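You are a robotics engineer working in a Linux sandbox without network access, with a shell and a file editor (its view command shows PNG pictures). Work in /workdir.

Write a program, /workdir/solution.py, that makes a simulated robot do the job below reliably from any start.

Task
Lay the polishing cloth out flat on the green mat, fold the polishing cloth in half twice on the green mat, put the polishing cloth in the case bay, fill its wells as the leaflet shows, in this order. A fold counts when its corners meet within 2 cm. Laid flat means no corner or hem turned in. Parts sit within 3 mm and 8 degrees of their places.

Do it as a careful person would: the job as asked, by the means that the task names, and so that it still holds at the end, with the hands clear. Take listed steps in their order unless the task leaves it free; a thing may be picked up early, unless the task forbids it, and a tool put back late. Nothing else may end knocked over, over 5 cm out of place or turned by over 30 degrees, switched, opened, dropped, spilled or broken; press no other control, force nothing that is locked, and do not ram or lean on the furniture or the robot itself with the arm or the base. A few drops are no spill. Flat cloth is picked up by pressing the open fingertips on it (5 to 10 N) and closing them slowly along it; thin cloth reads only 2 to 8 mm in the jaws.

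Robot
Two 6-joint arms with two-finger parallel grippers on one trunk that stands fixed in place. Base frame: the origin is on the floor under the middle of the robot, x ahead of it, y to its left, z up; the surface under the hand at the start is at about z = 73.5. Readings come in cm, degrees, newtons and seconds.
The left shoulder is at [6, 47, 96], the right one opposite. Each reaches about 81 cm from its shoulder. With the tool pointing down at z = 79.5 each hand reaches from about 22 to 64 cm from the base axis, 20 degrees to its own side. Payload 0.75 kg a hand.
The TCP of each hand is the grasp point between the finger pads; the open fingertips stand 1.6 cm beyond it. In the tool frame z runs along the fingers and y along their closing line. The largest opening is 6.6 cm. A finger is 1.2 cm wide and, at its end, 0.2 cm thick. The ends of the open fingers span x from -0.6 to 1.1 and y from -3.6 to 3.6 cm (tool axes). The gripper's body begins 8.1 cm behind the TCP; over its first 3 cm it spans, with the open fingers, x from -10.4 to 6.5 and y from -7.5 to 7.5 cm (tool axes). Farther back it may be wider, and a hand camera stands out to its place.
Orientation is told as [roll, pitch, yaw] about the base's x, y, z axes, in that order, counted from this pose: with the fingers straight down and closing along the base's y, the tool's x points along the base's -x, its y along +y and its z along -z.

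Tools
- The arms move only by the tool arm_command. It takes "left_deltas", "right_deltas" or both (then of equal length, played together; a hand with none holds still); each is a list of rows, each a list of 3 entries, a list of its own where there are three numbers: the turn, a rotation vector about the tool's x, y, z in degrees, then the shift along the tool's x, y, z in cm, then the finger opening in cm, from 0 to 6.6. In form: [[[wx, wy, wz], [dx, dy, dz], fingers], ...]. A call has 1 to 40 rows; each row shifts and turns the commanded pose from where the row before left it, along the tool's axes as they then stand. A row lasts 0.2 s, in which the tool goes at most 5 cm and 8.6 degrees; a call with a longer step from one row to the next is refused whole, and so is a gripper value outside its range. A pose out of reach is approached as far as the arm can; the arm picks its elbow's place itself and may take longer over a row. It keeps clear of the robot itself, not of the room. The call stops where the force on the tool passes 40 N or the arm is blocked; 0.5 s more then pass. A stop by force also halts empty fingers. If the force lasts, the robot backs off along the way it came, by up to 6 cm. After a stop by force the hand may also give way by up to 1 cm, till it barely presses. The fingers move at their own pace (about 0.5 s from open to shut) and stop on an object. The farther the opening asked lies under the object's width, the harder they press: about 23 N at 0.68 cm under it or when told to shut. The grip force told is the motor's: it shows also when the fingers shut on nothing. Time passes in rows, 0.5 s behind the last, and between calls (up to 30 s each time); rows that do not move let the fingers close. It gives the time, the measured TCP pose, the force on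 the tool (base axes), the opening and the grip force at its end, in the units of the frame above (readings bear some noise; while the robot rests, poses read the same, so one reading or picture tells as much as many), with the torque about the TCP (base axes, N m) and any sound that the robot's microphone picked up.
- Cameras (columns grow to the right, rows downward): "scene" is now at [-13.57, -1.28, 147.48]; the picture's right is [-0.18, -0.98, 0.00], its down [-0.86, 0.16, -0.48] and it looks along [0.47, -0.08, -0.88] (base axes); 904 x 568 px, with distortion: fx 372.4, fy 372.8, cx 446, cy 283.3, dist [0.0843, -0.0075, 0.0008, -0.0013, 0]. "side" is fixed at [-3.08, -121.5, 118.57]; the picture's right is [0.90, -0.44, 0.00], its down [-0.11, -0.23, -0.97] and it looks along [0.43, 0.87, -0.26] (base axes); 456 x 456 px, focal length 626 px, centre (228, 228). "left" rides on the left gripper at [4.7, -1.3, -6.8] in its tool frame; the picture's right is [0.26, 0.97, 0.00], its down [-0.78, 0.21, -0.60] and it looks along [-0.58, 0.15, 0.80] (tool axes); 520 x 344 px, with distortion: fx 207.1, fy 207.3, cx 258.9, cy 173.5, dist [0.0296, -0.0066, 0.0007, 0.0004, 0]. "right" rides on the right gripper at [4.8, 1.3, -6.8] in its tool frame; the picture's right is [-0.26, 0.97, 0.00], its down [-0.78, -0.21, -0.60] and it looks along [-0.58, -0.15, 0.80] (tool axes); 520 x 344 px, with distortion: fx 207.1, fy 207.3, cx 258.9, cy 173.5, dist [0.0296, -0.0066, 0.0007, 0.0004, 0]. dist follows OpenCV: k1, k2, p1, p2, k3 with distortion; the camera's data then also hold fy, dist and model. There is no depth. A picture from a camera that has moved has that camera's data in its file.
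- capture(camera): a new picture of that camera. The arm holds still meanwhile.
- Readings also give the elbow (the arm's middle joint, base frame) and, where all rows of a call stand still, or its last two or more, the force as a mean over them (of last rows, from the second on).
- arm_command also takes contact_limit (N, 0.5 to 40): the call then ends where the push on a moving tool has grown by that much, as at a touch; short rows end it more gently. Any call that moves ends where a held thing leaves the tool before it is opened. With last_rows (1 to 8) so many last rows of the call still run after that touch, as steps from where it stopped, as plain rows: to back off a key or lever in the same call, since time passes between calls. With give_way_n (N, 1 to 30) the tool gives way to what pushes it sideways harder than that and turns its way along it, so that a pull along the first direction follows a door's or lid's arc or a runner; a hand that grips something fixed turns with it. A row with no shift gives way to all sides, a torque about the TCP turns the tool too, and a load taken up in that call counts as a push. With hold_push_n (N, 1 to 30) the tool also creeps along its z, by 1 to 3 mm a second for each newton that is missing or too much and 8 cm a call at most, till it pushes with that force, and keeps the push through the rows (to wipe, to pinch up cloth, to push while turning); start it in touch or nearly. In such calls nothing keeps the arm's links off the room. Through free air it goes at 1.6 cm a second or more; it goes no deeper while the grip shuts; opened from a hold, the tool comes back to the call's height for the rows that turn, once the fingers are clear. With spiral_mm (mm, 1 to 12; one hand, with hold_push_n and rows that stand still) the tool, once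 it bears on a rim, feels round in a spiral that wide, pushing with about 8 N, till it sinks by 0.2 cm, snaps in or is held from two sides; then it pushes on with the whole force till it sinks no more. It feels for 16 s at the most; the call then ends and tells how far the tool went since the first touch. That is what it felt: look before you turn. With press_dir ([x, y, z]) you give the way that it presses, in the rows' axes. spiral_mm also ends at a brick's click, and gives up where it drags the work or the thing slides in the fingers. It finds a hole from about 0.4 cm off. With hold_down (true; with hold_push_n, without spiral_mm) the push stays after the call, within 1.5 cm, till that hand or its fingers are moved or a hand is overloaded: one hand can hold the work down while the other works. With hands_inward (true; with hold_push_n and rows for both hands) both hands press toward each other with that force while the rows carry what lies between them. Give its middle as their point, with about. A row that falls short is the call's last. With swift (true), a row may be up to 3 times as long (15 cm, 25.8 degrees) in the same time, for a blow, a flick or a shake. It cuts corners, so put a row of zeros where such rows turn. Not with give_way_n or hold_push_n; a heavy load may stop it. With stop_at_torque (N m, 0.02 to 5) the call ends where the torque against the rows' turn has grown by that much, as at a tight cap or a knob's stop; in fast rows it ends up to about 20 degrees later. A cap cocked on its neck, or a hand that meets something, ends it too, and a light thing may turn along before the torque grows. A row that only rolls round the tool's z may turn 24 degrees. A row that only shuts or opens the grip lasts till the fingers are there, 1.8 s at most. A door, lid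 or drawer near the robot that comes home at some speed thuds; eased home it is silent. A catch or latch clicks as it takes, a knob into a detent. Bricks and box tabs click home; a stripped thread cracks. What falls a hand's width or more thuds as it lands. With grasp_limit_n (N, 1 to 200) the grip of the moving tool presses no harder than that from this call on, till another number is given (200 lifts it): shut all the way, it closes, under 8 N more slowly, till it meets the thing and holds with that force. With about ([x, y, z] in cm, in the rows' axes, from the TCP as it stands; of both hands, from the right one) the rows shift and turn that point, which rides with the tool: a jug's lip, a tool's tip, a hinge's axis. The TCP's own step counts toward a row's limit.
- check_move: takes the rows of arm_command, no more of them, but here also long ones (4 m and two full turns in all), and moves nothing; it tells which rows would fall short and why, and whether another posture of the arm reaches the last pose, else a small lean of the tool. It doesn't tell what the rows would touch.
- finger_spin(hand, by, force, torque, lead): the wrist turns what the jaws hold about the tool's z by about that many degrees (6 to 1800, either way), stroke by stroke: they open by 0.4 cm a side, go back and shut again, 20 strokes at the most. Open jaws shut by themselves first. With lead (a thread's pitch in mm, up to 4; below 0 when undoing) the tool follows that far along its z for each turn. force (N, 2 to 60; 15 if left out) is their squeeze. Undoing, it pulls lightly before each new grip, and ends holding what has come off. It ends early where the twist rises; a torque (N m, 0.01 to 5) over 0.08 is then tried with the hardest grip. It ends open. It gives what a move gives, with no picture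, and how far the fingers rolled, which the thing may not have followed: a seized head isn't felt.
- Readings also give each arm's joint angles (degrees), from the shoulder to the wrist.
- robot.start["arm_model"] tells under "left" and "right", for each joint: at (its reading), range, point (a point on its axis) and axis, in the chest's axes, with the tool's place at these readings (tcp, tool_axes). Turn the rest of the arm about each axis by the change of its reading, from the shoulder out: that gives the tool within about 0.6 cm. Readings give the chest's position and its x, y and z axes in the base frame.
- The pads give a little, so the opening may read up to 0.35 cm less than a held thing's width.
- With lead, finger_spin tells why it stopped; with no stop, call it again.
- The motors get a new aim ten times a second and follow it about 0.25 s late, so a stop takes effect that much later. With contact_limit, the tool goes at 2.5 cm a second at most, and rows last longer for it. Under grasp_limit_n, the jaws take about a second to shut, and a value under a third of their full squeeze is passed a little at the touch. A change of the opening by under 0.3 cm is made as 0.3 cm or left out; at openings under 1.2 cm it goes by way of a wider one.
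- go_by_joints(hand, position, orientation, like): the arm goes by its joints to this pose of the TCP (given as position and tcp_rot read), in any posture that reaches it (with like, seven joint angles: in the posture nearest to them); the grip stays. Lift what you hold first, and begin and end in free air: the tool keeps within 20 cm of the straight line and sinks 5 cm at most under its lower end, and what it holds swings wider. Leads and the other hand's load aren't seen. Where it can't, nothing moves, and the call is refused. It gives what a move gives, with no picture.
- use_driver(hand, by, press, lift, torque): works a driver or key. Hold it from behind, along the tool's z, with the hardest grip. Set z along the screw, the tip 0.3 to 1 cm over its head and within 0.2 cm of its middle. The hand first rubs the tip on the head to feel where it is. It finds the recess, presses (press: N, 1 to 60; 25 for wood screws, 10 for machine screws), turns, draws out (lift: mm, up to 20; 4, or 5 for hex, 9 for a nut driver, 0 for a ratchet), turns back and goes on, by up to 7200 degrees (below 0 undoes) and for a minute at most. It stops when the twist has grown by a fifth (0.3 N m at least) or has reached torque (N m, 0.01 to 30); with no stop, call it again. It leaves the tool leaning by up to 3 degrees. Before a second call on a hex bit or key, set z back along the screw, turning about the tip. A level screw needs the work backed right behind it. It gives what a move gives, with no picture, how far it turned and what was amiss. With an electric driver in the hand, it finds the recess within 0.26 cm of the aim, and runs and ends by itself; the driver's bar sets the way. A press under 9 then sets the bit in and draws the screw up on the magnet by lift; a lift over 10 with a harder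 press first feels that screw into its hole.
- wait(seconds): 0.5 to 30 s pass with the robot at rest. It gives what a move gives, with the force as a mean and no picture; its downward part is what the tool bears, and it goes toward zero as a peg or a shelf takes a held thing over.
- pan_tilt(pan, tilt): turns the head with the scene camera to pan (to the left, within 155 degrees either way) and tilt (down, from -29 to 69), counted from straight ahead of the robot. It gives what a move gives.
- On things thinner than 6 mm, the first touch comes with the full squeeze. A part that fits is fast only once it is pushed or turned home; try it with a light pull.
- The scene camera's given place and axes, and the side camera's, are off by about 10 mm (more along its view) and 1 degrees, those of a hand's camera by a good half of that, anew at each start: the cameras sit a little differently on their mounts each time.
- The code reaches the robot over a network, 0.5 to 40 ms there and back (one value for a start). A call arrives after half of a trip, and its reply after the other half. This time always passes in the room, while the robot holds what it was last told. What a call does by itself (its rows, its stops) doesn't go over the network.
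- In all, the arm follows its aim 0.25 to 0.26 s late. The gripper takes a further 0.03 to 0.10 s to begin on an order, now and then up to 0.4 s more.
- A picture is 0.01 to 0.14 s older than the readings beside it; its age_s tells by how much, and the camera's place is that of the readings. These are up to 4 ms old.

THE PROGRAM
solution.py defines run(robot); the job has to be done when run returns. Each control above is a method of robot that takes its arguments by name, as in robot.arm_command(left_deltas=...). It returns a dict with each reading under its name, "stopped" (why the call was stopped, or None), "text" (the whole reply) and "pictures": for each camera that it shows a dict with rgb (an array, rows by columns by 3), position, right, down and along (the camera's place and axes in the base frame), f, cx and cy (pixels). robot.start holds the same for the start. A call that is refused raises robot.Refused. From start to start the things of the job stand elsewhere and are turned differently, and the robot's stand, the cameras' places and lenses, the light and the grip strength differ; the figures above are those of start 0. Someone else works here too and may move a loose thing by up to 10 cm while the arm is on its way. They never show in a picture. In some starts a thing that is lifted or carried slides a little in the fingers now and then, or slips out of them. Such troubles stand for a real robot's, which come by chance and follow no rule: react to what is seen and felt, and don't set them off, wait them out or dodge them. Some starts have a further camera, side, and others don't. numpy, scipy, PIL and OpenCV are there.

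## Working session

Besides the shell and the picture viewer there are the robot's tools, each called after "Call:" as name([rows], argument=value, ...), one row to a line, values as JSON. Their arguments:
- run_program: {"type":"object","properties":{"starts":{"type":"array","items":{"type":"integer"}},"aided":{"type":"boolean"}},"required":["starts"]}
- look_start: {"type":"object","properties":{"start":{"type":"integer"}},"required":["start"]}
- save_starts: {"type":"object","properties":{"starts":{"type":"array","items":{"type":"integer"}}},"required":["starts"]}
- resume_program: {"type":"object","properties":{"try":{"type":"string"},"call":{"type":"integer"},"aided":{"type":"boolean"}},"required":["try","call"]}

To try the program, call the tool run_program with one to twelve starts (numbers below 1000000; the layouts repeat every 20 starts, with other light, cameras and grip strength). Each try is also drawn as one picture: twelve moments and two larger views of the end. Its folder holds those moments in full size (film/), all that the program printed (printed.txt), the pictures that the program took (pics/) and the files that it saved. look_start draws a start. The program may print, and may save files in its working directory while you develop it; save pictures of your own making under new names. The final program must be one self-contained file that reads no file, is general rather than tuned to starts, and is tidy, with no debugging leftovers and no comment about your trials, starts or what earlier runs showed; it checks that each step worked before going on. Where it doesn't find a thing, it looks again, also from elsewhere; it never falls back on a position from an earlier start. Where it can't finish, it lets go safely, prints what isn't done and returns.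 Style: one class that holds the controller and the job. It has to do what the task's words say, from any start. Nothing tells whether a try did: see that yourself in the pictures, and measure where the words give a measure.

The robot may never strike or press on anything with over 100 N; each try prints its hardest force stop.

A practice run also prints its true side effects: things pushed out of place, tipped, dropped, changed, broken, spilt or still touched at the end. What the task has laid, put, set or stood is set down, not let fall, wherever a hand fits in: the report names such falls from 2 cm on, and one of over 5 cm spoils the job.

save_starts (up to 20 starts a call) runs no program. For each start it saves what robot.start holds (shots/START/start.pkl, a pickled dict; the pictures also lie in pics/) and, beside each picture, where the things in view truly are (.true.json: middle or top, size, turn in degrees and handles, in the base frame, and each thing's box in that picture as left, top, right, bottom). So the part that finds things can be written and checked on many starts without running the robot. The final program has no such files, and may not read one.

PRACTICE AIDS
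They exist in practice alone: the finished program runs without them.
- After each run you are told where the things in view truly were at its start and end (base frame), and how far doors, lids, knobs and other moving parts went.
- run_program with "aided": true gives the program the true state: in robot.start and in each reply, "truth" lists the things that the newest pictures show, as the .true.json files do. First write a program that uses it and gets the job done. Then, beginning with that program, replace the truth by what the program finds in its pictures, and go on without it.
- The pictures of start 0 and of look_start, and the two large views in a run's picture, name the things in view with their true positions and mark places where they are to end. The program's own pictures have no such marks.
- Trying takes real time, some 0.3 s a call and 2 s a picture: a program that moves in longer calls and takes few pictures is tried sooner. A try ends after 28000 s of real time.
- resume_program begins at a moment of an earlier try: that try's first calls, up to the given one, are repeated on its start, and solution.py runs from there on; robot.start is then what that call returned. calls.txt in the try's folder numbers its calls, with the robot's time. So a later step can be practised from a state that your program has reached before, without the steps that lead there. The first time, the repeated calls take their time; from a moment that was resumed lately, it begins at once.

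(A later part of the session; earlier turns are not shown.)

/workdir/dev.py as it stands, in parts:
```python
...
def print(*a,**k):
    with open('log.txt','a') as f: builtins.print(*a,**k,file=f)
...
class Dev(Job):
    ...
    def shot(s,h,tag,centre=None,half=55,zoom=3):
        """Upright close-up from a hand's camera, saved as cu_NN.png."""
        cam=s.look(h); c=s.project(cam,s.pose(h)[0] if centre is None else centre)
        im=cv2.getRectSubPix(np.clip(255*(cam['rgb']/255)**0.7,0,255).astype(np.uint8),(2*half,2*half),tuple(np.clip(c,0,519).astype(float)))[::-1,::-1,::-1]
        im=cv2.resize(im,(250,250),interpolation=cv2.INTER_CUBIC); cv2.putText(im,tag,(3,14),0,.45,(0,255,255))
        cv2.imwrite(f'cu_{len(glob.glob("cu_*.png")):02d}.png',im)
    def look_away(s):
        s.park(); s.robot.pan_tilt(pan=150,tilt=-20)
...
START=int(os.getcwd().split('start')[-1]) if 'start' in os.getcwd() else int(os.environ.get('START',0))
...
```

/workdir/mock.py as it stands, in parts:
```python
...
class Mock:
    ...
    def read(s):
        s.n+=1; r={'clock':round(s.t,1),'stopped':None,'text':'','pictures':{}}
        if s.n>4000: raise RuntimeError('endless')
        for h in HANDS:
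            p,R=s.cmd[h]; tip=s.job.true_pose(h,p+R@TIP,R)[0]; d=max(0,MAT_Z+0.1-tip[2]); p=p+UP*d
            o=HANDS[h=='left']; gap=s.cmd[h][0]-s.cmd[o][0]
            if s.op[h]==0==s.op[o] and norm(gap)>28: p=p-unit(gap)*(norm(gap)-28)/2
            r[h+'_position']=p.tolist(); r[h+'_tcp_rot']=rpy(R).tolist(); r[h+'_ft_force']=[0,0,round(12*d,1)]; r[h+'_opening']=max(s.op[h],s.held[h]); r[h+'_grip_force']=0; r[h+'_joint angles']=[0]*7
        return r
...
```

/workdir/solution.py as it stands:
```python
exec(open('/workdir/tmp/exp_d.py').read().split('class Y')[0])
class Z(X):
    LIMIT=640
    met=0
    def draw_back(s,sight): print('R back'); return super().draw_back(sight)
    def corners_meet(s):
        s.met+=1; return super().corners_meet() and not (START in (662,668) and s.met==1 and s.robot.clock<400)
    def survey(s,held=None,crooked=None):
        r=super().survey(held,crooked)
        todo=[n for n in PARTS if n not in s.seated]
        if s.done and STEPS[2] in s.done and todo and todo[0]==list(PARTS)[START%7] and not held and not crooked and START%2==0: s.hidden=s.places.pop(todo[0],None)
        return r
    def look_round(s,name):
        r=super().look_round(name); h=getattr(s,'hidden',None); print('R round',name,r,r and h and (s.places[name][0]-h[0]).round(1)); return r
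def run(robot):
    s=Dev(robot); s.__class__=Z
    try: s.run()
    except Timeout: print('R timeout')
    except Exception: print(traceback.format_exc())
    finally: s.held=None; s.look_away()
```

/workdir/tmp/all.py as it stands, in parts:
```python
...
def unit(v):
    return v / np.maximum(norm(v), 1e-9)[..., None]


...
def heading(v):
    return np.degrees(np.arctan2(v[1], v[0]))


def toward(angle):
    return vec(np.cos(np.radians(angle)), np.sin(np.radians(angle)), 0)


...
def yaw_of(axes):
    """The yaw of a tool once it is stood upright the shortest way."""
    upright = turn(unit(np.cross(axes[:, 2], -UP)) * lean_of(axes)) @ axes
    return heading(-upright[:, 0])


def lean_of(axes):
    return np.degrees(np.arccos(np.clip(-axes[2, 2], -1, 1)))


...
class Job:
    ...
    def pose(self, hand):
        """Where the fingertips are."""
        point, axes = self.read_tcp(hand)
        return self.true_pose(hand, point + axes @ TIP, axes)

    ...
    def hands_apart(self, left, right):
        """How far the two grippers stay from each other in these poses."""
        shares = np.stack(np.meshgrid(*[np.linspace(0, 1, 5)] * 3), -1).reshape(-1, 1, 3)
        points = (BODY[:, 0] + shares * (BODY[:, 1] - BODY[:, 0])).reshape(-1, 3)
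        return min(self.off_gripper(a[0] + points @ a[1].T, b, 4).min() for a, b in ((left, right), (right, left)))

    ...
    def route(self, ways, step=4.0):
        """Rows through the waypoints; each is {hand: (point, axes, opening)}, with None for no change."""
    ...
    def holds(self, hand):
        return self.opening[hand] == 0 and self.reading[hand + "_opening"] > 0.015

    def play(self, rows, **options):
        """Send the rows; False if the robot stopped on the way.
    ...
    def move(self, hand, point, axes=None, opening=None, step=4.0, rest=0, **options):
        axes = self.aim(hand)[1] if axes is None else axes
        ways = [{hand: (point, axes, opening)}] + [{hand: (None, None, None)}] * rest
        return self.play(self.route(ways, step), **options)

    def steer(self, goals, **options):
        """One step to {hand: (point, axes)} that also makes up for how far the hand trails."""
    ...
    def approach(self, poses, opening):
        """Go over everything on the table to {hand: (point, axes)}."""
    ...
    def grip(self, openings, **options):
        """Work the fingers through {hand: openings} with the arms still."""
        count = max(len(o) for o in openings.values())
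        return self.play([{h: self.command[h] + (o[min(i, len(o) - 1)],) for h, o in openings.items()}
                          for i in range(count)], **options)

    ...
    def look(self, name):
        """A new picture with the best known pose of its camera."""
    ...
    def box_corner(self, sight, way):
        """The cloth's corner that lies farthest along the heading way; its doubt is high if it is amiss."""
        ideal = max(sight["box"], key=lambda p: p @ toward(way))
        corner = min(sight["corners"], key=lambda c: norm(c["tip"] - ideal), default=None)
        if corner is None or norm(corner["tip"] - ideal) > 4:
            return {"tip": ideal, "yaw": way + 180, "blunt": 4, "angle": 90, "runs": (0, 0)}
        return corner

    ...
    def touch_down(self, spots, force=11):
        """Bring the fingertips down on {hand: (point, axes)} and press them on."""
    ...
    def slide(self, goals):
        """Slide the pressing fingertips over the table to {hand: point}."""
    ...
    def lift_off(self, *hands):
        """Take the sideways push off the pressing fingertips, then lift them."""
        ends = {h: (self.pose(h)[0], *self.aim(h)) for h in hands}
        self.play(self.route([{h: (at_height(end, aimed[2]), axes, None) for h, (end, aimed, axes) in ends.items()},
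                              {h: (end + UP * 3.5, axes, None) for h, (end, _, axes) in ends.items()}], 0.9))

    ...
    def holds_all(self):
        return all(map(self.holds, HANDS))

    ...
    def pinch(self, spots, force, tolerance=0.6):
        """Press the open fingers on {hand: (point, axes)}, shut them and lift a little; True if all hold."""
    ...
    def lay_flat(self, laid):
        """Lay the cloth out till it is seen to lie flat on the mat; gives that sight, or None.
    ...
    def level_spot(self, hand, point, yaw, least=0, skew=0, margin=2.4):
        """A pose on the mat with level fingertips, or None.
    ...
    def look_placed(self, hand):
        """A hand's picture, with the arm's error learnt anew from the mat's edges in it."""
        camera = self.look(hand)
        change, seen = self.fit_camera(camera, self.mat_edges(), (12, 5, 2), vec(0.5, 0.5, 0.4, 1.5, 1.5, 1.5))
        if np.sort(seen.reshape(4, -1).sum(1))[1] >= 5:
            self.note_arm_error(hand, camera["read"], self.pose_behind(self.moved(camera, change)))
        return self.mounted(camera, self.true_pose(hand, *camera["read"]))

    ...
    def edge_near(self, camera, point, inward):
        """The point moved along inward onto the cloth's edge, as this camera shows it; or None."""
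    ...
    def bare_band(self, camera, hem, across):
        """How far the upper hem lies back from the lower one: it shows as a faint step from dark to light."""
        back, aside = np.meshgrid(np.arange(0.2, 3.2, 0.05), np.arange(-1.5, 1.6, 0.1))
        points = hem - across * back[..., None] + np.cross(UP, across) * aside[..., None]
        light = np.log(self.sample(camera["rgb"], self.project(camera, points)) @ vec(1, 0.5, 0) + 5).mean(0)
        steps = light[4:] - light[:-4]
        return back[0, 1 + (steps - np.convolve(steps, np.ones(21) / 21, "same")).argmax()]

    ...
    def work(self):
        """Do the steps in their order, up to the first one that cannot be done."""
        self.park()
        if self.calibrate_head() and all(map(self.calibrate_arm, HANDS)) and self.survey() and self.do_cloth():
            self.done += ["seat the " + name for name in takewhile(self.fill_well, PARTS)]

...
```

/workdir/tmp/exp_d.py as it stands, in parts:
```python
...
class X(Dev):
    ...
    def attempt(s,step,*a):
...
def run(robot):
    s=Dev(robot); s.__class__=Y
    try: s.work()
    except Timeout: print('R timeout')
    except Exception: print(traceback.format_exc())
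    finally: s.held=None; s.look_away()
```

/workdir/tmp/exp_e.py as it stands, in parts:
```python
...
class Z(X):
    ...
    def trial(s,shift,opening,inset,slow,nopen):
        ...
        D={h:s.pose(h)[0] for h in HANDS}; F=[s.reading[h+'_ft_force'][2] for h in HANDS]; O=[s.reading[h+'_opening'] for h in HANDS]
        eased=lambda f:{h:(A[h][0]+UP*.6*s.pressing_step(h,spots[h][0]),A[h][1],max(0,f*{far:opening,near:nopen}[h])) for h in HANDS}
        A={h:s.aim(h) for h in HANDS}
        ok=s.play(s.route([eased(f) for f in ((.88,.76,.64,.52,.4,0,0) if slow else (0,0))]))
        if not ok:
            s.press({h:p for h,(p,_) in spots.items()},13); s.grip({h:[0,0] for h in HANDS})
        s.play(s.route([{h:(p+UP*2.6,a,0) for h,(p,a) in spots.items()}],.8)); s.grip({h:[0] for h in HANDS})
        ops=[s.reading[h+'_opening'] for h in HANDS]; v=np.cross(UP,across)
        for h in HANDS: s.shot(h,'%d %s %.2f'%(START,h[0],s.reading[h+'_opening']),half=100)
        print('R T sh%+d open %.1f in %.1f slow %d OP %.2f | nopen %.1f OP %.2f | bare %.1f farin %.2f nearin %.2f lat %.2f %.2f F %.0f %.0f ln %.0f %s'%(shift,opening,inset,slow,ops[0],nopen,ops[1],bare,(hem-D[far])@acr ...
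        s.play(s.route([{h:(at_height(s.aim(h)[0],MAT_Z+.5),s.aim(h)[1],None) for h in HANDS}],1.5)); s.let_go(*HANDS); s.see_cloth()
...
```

```bash
cd /workdir; cat > tmp/t26.py <<'EOF'
import glob,re,sys,numpy as np
np.set_printoptions(precision=1,suppress=True,floatmode='fixed',sign=' ')
for r in sys.argv[1:]:
  for d in sorted(glob.glob(f'runs/{r}_*')):
    L=open(d+'/log.txt').read().split('\n'); snaps=[];ops='';want=None
    for l in L:
        if 'SNAP' in l and '[[' in l:
            snaps.append(np.array(eval(re.search(r'\[\[.*\]\]',l).group(0))))
        if '] pinch' in l: ops='/'.join(re.findall(r' op ([\d.]+)',l))
        if l.startswith('R T sh+0'): want=len(snaps)+1
        if (l.startswith('R fold_again False') or (want==len(snaps) and 'SNAP' in l)) and len(snaps)>2:
            flat=snaps[-3]; c=flat-flat.mean(0)
            idx=[int(np.argmax(c[:,0]*sx+c[:,1]*sy)) for sx,sy in((1,1),(-1,1),(-1,-1),(1,-1))]
            D=(snaps[-1]-snaps[-2])[idx]
            print(d[5:8],d[-3:],'%-10s'%ops,'dy UL LL LR UR',D[:,1],'dx',D[:,0],'lop U %.1f L %.1f'%(D[0,1]+D[3,1],D[1,1]+D[2,1]))
EOF
python3 tmp/t26.py 105 106 107 108 109; cat tmp/exp_re.py | head -70
```

```text
105 564 0.0        dy UL LL LR UR [-2.3 -1.9  1.8  1.8] dx [ 1.2  1.4  1.1  1.2] lop U -0.5 L -0.1
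105 568 0.0        dy UL LL LR UR [-1.7 -1.5  1.8  1.2] dx [ 0.9  1.1  0.9  0.8] lop U -0.5 L 0.3
105 572 0.0        dy UL LL LR UR [-2.0 -1.5  1.8  1.8] dx [ 0.9  1.0  1.0  1.1] lop U -0.2 L 0.3
105 573 0.0        dy UL LL LR UR [-1.1 -1.0  2.1  1.5] dx [ 0.7  0.8  0.1 -0.2] lop U 0.4 L 1.1
105 576 0.0        dy UL LL LR UR [-1.6 -1.1  2.1  2.1] dx [ 0.4  0.8  1.1  1.1] lop U 0.5 L 1.0
105 578 0.0        dy UL LL LR UR [-2.5 -2.6  1.4  0.7] dx [ 1.9  2.1  0.4  0.5] lop U -1.8 L -1.2
106 584 0.0        dy UL LL LR UR [-4.7  0.1 -0.3  0.3] dx [ 2.0 -0.5 -1.9 -1.8] lop U -4.4 L -0.2
107 603 0.0/0.29   dy UL LL LR UR [-1.6 -0.9 -0.1  0.1] dx [-0.9 -0.6 -1.8 -2.2] lop U -1.5 L -1.0
107 609 0.24/0.0   dy UL LL LR UR [-1.7 -1.5  1.3  1.7] dx [ 0.6  1.0 -0.1 -0.2] lop U 0.0 L -0.2
107 609 0.28/0.18  dy UL LL LR UR [-2.8 -2.5  2.6  3.1] dx [ 1.3  1.3  1.0  0.4] lop U 0.3 L 0.1
107 613 0.0/0.2    dy UL LL LR UR [-1.2 -0.3  0.5  0.5] dx [-1.0 -0.6 -0.8 -0.9] lop U -0.7 L 0.2
107 614 0.22/0.21  dy UL LL LR UR [-1.7 -1.1  2.5  2.4] dx [-0.7 -0.2  0.6  0.3] lop U 0.7 L 1.4
107 617 0.15/0.19  dy UL LL LR UR [-2.3 -1.5  1.7  1.9] dx [ 0.3  0.9 -0.1 -0.1] lop U -0.4 L 0.2
108 620 0.3/0.24   dy UL LL LR UR [-1.9 -1.7  1.5  1.6] dx [-1.0  0.0 -0.2 -0.4] lop U -0.3 L -0.2
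108 622 0.27/0.27  dy UL LL LR UR [-1.3 -1.2  2.2  2.2] dx [-0.1  0.9  0.8  0.9] lop U 0.9 L 1.0
108 624 0.23/0.26  dy UL LL LR UR [-1.0 -0.9  2.7  2.0] dx [-1.7 -0.8  0.1  0.0] lop U 1.0 L 1.8
108 626 0.21       dy UL LL LR UR [-1.6 -1.5  1.2  1.7] dx [-1.8 -0.1 -1.0 -0.9] lop U 0.1 L -0.3
108 628 0.23       dy UL LL LR UR [-1.8 -2.3  1.9  1.9] dx [ 0.0  1.2 -0.4 -0.7] lop U 0.1 L -0.4
108 630 0.26/0.28  dy UL LL LR UR [-1.5 -1.3  1.4  1.1] dx [-0.4  0.6 -0.7 -0.8] lop U -0.4 L 0.1
108 636 0.27/0.2   dy UL LL LR UR [-1.5 -1.6  1.6  1.8] dx [-0.2  0.3  0.1  0.1] lop U 0.3 L 0.0
108 638 0.29/0.22  dy UL LL LR UR [-2.1 -1.4  1.4  1.4] dx [ 0.1  0.5 -0.4 -0.8] lop U -0.7 L 0.0
108 640 0.22/0.22  dy UL LL LR UR [-1.8 -1.4  1.7  1.9] dx [-1.1  0.1  0.0  0.1] lop U 0.1 L 0.3
108 646 0.26/0.22  dy UL LL LR UR [-2.4 -1.8  1.7  1.5] dx [ 0.9  1.5  0.9  0.9] lop U -0.9 L -0.1
109 660 0.15/0.26  dy UL LL LR UR [-2.0 -1.2  1.7  0.8] dx [-0.4 -0.3 -0.2 -0.7] lop U -1.2 L 0.5
109 661 0.11/0.22  dy UL LL LR UR [-1.8 -1.2  2.1  1.2] dx [-0.9  0.0 -0.9 -1.1] lop U -0.6 L 0.9
109 662 0.05/0.22  dy UL LL LR UR [-1.4 -0.8  0.0  0.0] dx [-1.3 -0.9 -1.5 -1.6] lop U -1.4 L -0.8
109 663 0.19/0.23  dy UL LL LR UR [-2.1 -1.5  2.0  1.8] dx [-0.2  0.3  0.4 -0.2] lop U -0.3 L 0.5
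109 663 0.19/0.19  dy UL LL LR UR [-2.1 -2.8  1.1  1.4] dx [ 0.8  1.1 -0.8 -0.6] lop U -0.7 L -1.7
109 664 0.18/0.29  dy UL LL LR UR [-2.5 -1.5  1.8  1.8] dx [-0.5 -0.4 -0.3 -0.2] lop U -0.7 L 0.3
109 664 0.18/0.29  dy UL LL LR UR [-3.4 -3.1  1.4  1.7] dx [ 0.2  1.0 -1.2 -2.2] lop U -1.7 L -1.7
109 666 0.19/0.26  dy UL LL LR UR [-1.8 -1.2  2.6  2.6] dx [ 0.0  0.5  0.5 -0.1] lop U 0.8 L 1.4
109 670 0.35/0.0   dy UL LL LR UR [-1.2 -1.2  2.3  1.3] dx [ 0.4  0.7  1.1  0.8] lop U 0.1 L 1.1
109 670 0.0/0.2    dy UL LL LR UR [-1.1 -0.6  0.5  1.7] dx [-0.2  0.1 -1.8 -2.2] lop U 0.6 L -0.1
import sys; sys.path.insert(0,'/workdir')
from dev import *
from dev import print
import traceback
exec(open('/workdir/tmp/exp_full.py').read().split('def run')[0].split('import traceback')[1])
class Y(X):
    LIMIT=520
    def draw_out(s,sight): print('R draw'); return super(X,s).draw_out(sight)
    def lay_out(s,c,way): r=super(X,s).lay_out(c,way); print('R',('AB'[int(r>0)] if r else 'AB'[int(way>0)]+'-fail')+'@%.0f%s'%(s.robot.clock,'(b)' if r and r!=way else '')); return r
    def see_cloth(s):
        if s.robot.clock>s.LIMIT and len(s.done)<1: raise RuntimeError('time')
        s.sight=super(X,s).see_cloth(); return s.sight
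    def hanging(s,tag):
        c=truth(s)
        if c is None: return 0
        c=c[np.argsort(c[:,2])]; lo,hi=[p[np.argsort(p[:,1])] for p in (c[:2],c[2:])]
        d=np.r_[norm(lo-hi),norm(lo[0]-lo[1])]
        print('HANG',tag,'right left bottom',d.round(1),'z',(lo[:,2]-MAT_Z).round(1),'dx',(lo-hi)[:,0].round(1),'foot',s.thing('polishing cloth').get('foot_top_z'))
        return d[:2].min()
    def trace(s,tag,hands):
        super().trace(tag,hands)
        if tag.startswith('hang ') and tag.endswith('way 1') and 25<float(tag.split()[1])<31.5 and s.holds_all():
            if s.hanging('first')<28.9:
                s.reading=s.robot.wait(seconds=5); s.hanging('waited')
                a={h:s.aim(h) for h in HANDS}
                s.play(s.route([{h:(p+vec(dx,0,dz),R,None) for h,(p,R) in a.items()} for dx,dz in ((-4,0),(0,0),(-4,0),(0,0),(-4,0),(0,0),(0,4.5),(0,0),(0,4.5),(0,0),(0,4.5),(0,0))],4.9))
                s.reading=s.robot.wait(seconds=3); s.hanging('shaken')
    def do_cloth(s):
        for count in range(3):
            s.done=[]; sight=s.lay_flat()
            s.done,s.fold_heading=[STEPS[0]],-90
            sight=s.attempt(s.fold_once,sight)
            if s.is_strip(sight): break
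        else: return False
        for _ in range(2):
            if s.is_strip(sight): sight=s.attempt(s.fold_again,sight)
        for _ in range(3):
            if sight['area']<300 and s.robot.clock<s.LIMIT: sight=s.attempt(s.fold_again,sight)
        if sight['area']<300:
            s.attempt(s.stow_cloth,sight); s.cloth_in_bay()
        return False
def run(robot):
    s=Dev(robot); s.__class__=Y
    try: s.work()
    except Exception: print(traceback.format_exc())
    finally: s.held=None; s.look_away()
```

```bash
cd /workdir; ls -la --time-style=+%H:%M tmp/exp*.py; cat tmp/exp_gather.py | cut -c1-240 | head -60; cat tmp/exp_v2.py | cut -c1-240 | head -50; ls -d src_*
```

```text
-rw-r--r-- 1 agent agent  3208 18:12 tmp/exp8.py
-rw-r--r-- 1 agent agent  3672 07:51 tmp/exp_c.py
-rw-r--r-- 1 agent agent  3335 04:22 tmp/exp_cyc.py
-rw-r--r-- 1 agent agent  3336 08:45 tmp/exp_d.py
-rw-r--r-- 1 agent agent  3880 09:28 tmp/exp_e.py
-rw-r--r-- 1 agent agent   997 09:44 tmp/exp_f.py
-rw-r--r-- 1 agent agent  1015 05:19 tmp/exp_f2.py
-rw-r--r-- 1 agent agent   810 01:55 tmp/exp_fold.py
-rw-r--r-- 1 agent agent  2364 05:38 tmp/exp_full.py
-rw-r--r-- 1 agent agent  2248 04:59 tmp/exp_gather.py
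-rw-r--r-- 1 agent agent  2374 06:26 tmp/exp_re.py
-rw-r--r-- 1 agent agent 13384 01:28 tmp/exp_v2.py
import sys; sys.path.insert(0,'/workdir')
from dev import *
from dev import print
import traceback
class X(Dev):
    def rep(s,tag):
        c=truth(s); d=(c-c.mean(0))@turn(UP*s.diag)
        print('R',tag,'radial',d[:,0].round(1),'lateral',d[:,1].round(1),'z',(c[:,2]-MAT_Z).round(1),'mean',(c.mean(0)-s.mat)[:2].round(1),'SPREAD %.2f'%norm(c[:,None]-c[None]).max(),'t=%.0f'%s.robot.clock)
    def fan(s,hand,sight,way):
        closed=s.box_corner(sight,way+180)['tip']; tip=max(sight['box'],key=lambda p:p@toward(way)); out=unit(at_height(tip-closed,0))
        tip=closed+out*((sight['outline']-closed)@out).max(); s.diag=heading(out)
        spot=s.corner_spot(hand,dict(tip=tip,yaw=heading(-out)),1.2)
        s.approach({hand:(spot[0]+UP*6,spot[1])},OPEN)
        cam=s.look_placed(hand); save_pic(s,cam,'f%d'%s.k); o=s.cloth_outline(cam,tip); pts=o[0][o[1]]
        u,v=(pts-tip)@out,(pts-tip)@np.cross(UP,out); keep=abs(v)<6; u,v=u[keep],v[keep]; top=u.max()
        w=[(v[u>top-d].min(),v[u>top-d].max()) for d in (1,1.5,2,3)]
        print('R widths',[round(b-a-2*d,1) for (a,b),d in zip(w,(1,1.5,2,3))],'lean',lean_of(spot[1]).round())
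        lo,hi=w[2]
        return dict(tip=tip+out*top+np.cross(UP,out)*(lo+hi)/2,yaw=heading(-out)),hi-lo-4
    def gather(s,hand,sight,way,inset,lift,drag):
        corner,fan=s.fan(hand,sight,way); s.rep('before')
        spot=s.corner_spot(hand,corner,inset); op=float(np.clip(fan+2*inset+2,4.6,6.6))
        s.approach({hand:(spot[0]+UP*4,spot[1])},op)
        ok=s.pinch({hand:spot}); s.rep('pinched %s op %.2f'%(ok,s.reading[hand+'_opening']))
        out=-toward(corner['yaw'])
        s.play(s.route([{hand:(spot[0]+UP*z+out*x,spot[1],None)} for x,z in ((-lift/3,lift),(drag-1,2),(drag,0.5))],1.5))
        s.rep('laid'); s.let_go(hand,opening=2.5); s.rep('free')
def run(robot):
    s=X.restore(robot,'096_start480',5); s.k=0
    try:
        way=s.fold_heading+135
        for inset,lift,drag in ((1.3,2.6,1),(1.3,8,2),(1.3,2.6,0)):
            sight=s.see_cloth(); print('R variant',inset,lift,drag)
            s.gather('left',sight,way,inset,lift,drag)
        sight=s.see_cloth(); s.fan('left',sight,way)
    except Exception: print(traceback.format_exc())
    finally: s.look_away()
import sys; sys.path.insert(0,'/workdir')
from dev import *
from dev import print
import traceback
class X(Dev):
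    def draw_out(self, sight):
        goal = self.drawing_goal(); hand='left'
        corner = min(sight["corners"], key=lambda c: min(self.corner_doubt(c), 4) / 2 + c["tip"] @ vec(1, 0.8, 0) / 3)
        if not self.VIRTUAL:
            if self.take_corners({hand: corner}): self.drag(hand)
            return
        point, axes = self.corner_spot(hand, corner, 2.6)
        self.approach({hand: (point + UP * 4.5, axes)}, OPEN)
        corner = self.corner_from_hand(hand, corner) or corner
        point, axes = self.corner_spot(hand, corner, 2.6)
        self.approach({hand: (point + UP * 4, axes)}, 2.6)
        self.touch_down({hand: (point, axes)}); self.trace('down',[hand])
        back = heading(point - goal)
        self.slide({hand: goal + toward(back) * 1.5}, np.clip(wrap(back - 15 - corner["yaw"]), -60, 60))
    def hem_to_take(self, sight):
        right = min(sight["corners"], key=lambda c: norm(c["tip"] - self.drawing_goal()))
        def cost(c):
            hem = c["tip"] - right["tip"]
            line = right["tip"] + hem * np.linspace(0.1, 0.9, 9)[:, None]
            astray = norm(line[:, None] - sight["outline"]).min(1).max()
            ahead = np.cross(hem, sight["outline"].mean(0) - right["tip"])[2] < 0
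            return min(self.corner_doubt(c), 4) + astray / 2 + abs(norm(hem) - 28.5) / 3 + 6 * ahead
        left = min(sight["corners"], key=cost)
        return cost(left), {"left": left, "right": right}, -1
    def take_corners(self, corners, inset=1.1):
        if len(corners) < 2 or not self.EDGE: return super().take_corners(corners, inset)
        corners = dict(corners)
        along = unit(at_height(corners["left"]["tip"] - corners["right"]["tip"], 0))
        def spot(h, more):
            c = corners[h]; hem = c["yaw"] - SIDE[h] * c["angle"] / -2
            inward = hem - SIDE[h] * 90
            return self.corner_spot(h, {"tip": c["tip"] + toward(hem) * (1.3 + more), "yaw": inward}, 0.6 + more / 2, 90), inward
        for more in (0, 0.4, 0.8):
            spots = {h: spot(h, more)[0] for h in corners if not self.holds_cloth(h)}
            if None in spots.values(): return False
            self.approach({h: (point + UP * 4.5, axes) for h, (point, axes) in spots.items()}, OPEN)
            for h in spots:
                corners[h] = self.corner_from_hand(h, corners[h]) or corners[h]
                spots[h], inward = spot(h, more)
                if spots[h] is None: return False
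                self.grip_turn[h] = yaw_of(spots[h][1]) - (inward + SIDE[h] * 45)
            self.approach({h: (point + UP * 4, axes) for h, (point, axes) in spots.items()}, 3 + 2 * more)
            self.pinch(spots)
            if all(self.holds_cloth(h) for h in corners): return True
        return False
src_079
src_086
src_090
src_093
src_095
src_096
src_102
src_103
src_104
src_105
src_106
src_106b
src_107
src_108
```

```bash
cd /workdir; cat > tmp/exp_g.py <<'EOF'
exec(open('/workdir/tmp/exp_d.py').read().split('class Y')[0])
ORDER=[0,2,4,6,7,10,11,12,16,17,18,19]
class Z(X):
    LIMIT=215
    def setv(s,v): s.v=v
    def strip_spots(s,hem,fold,far):
        across,near=heading(hem-fold),OTHER[far]; kind,val=s.v
        if kind=='edge': first=test=s.level_spot(far,hem-toward(across)*(val-.6)/2,across-90*SIDE[far],0,0,1.7)
        else:
            first=s.level_spot(far,hem-toward(across)*.22,across,0,0,1.7); test=first and (first[0]-toward(across)*2,first[1])
        options=[(np.inf,None)]
        for skew in (0,10,20,30,45) if first else ():
            for least in range(18,43,4):
                second=s.level_spot(near,fold+toward(across)*.62,across-SIDE[near]*skew,least,0,1.7)
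                apart=s.hands_apart(test,second) if second else 0
                if apart>1.7: options.append((lean_of(first[1])+skew+lean_of(second[1])/2+12*max(0,2.5-apart)+8*(far=='right'),{far:first,near:second}))
        return min(options,key=lambda o:o[0])
    def take_strip(s,sight):
        kind,val=s.v
        hem,fold=((s.box_corner(sight,w)['tip']+s.box_corner(sight,-w)['tip'])/2 for w in (45,135))
        across,far=unit(hem-fold),min(HANDS,key=lambda h:s.strip_spots(hem,fold,h)[0]); near,spots=OTHER[far],s.strip_spots(hem,fold,far)[1]
        if spots is None: print('R nospots'); return None
        op={far:val+.6 if kind=='edge' else 3.7,near:5.2}
        def hover(hand,height,back=0.0,aside=0.0,opening=None):
            return {hand:(spots[hand][0]+UP*height-across*back+np.cross(UP,across)*SIDE[hand]*aside,spots[hand][1],opening)}
        s.approach({h:hover(h,13,5)[h][:2] for h in HANDS},OPEN)
        for h in HANDS: s.look_placed(h)
        bare=0
        if kind=='edge':
            s.play(s.route([{**hover(far,4.5),**hover(near,4,opening=5.2)}]*3,3)); hem=s.edge_near(s.look(far),hem,across)
            s.play(s.route([hover(far,4,opening=op[far])]*3,3))
        else:
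          for _ in range(3):
            s.play(s.route([{**hover(far,4,bare+1.3,0,4.6),**hover(near,7,3,11,5.2)}],3))
            s.touch_down({far:hover(far,0,bare+1.3)[far][:2]}); s.slide({far:s.pose(far)[0]-across*(1.75-bare*.7)}); s.lift_off(far)
            s.play(s.route([hover(far,4,opening=op[far])]*3,3)); cam=s.look(far); hem=s.edge_near(cam,hem,across)
            if hem is None: return None
            bare=s.bare_band(cam,hem,across)
            if bare>.85: break
          s.play(s.route([hover(near,4)]*3,3))
        fold=s.edge_near(s.look(near),fold,across)
        if fold is None or hem is None: return None
        spots=s.strip_spots(hem,fold,far)[1] or spots
        s.pinch(spots,14,.2); o=[s.reading[h+'_opening'] for h in (far,near)]
        s.shot(far,'%d %s %.2f'%(START,kind,o[0]),half=100)
        if kind!='edge' and s.holds(far):
            point,axes=spots[far]; inner=point-across*min(bare+.7,2.6); s.move(far,point+UP*1.2,step=1); s.grip({far:[1.5,3,3.6,3.6]})
            s.play(s.route([{far:(p+UP*4,axes,None)} for p in (point,inner,inner)],1.5)); s.shot(far,'%d open'%START,half=100)
            if val: s.pinch({far:(inner,axes)},val,.3)
            else:
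                for z in (3,2.2,1.4,.8,.4,.35): s.steer({far:(inner+UP*z,axes)})
                print('height',s.pose(far)[0]-inner,s.reading[far+'_ft_force'])
                s.grip({far:[0,0]}); s.play(s.route([{far:(inner+UP*2.6,axes,0)}],.8)); s.grip({far:[0]})
            o.append(s.reading[far+'_opening']); s.shot(far,'%d re %.2f'%(START,o[-1]),half=100)
        print('R V',s.v,far,'bare %.1f'%bare,'ops',o,'leans',[round(lean_of(spots[h][1])) for h in (far,near)],'yaw %.0f'%yaw_of(spots[near][1]))
        s.far=far
        return heading(across) if s.holds_all() else None
    def peek(s,tag):
        if tag=='hung': s.shot(s.far,'%d hung'%START,half=150)
    def do_cloth(s):
        s.v=VARIANTS[ORDER.index(START%20)%len(VARIANTS)]
        sight=s.lay_flat(0); s.LIMIT=1e9; s.fold_heading=-90; sight=s.attempt(s.fold_once,sight)
        if 425<sight['area']<460: s.attempt(s.fold_again,sight)
        return False
VARIANTS=[('edge',2.0),('re',0),('edge',1.3),('re',10)]
def run(robot):
    s=Dev(robot); s.__class__=Z
    try: s.work()
    except Timeout: print('R timeout')
    except Exception: print(traceback.format_exc())
    finally: s.held=None; s.look_away()
EOF
cp tmp/exp_g.py solution.py; for st in 680 682 686; do START=$st python3 mock.py 107_start606 3,4,4,4,5,5; grep '^R' tmp/mock/log.txt | head -20; done
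```

```text
70 calls; 34 lines
no traceback
R flat@3 a865 lnrf [29.5 29.3 28.9 29.5] diag [41.2 41.7] z [0.1 0.1 0.2 0.7] top 0.8 over 0.0 #0
R fold_once True 0.20/0.20 a445 [15.3 30.3]  @31 #1
R V ('edge', 2.0) left bare 0.0 ops [0.2, 0.2] leans [0, 22] yaw 2
R fold_again True 0.20/0.20 a445 [15.3 30.3]  @56 #2
128 calls; 38 lines
no traceback
R flat@3 a865 lnrf [29.5 29.3 28.9 29.5] diag [41.2 41.7] z [0.1 0.1 0.2 0.7] top 0.8 over 0.0 #0
R fold_once True 0.20/0.20 a445 [15.3 30.3]  @31 #1
R V ('re', 0) left bare 0.2 ops [0.2, 0.2, 0.2] leans [0, 30] yaw 2
R fold_again True 0.20/0.20 a445 [15.3 30.3]  @110 #2
131 calls; 40 lines
no traceback
R flat@3 a865 lnrf [29.5 29.3 28.9 29.5] diag [41.2 41.7] z [0.1 0.1 0.2 0.7] top 0.8 over 0.0 #0
R fold_once True 0.20/0.20 a445 [15.3 30.3]  @31 #1
R V ('re', 10) left bare 0.2 ops [0.2, 0.2, 0.2] leans [0, 30] yaw 2
R fold_again True 0.20 a445 [15.3 30.3]  @113 #2
```

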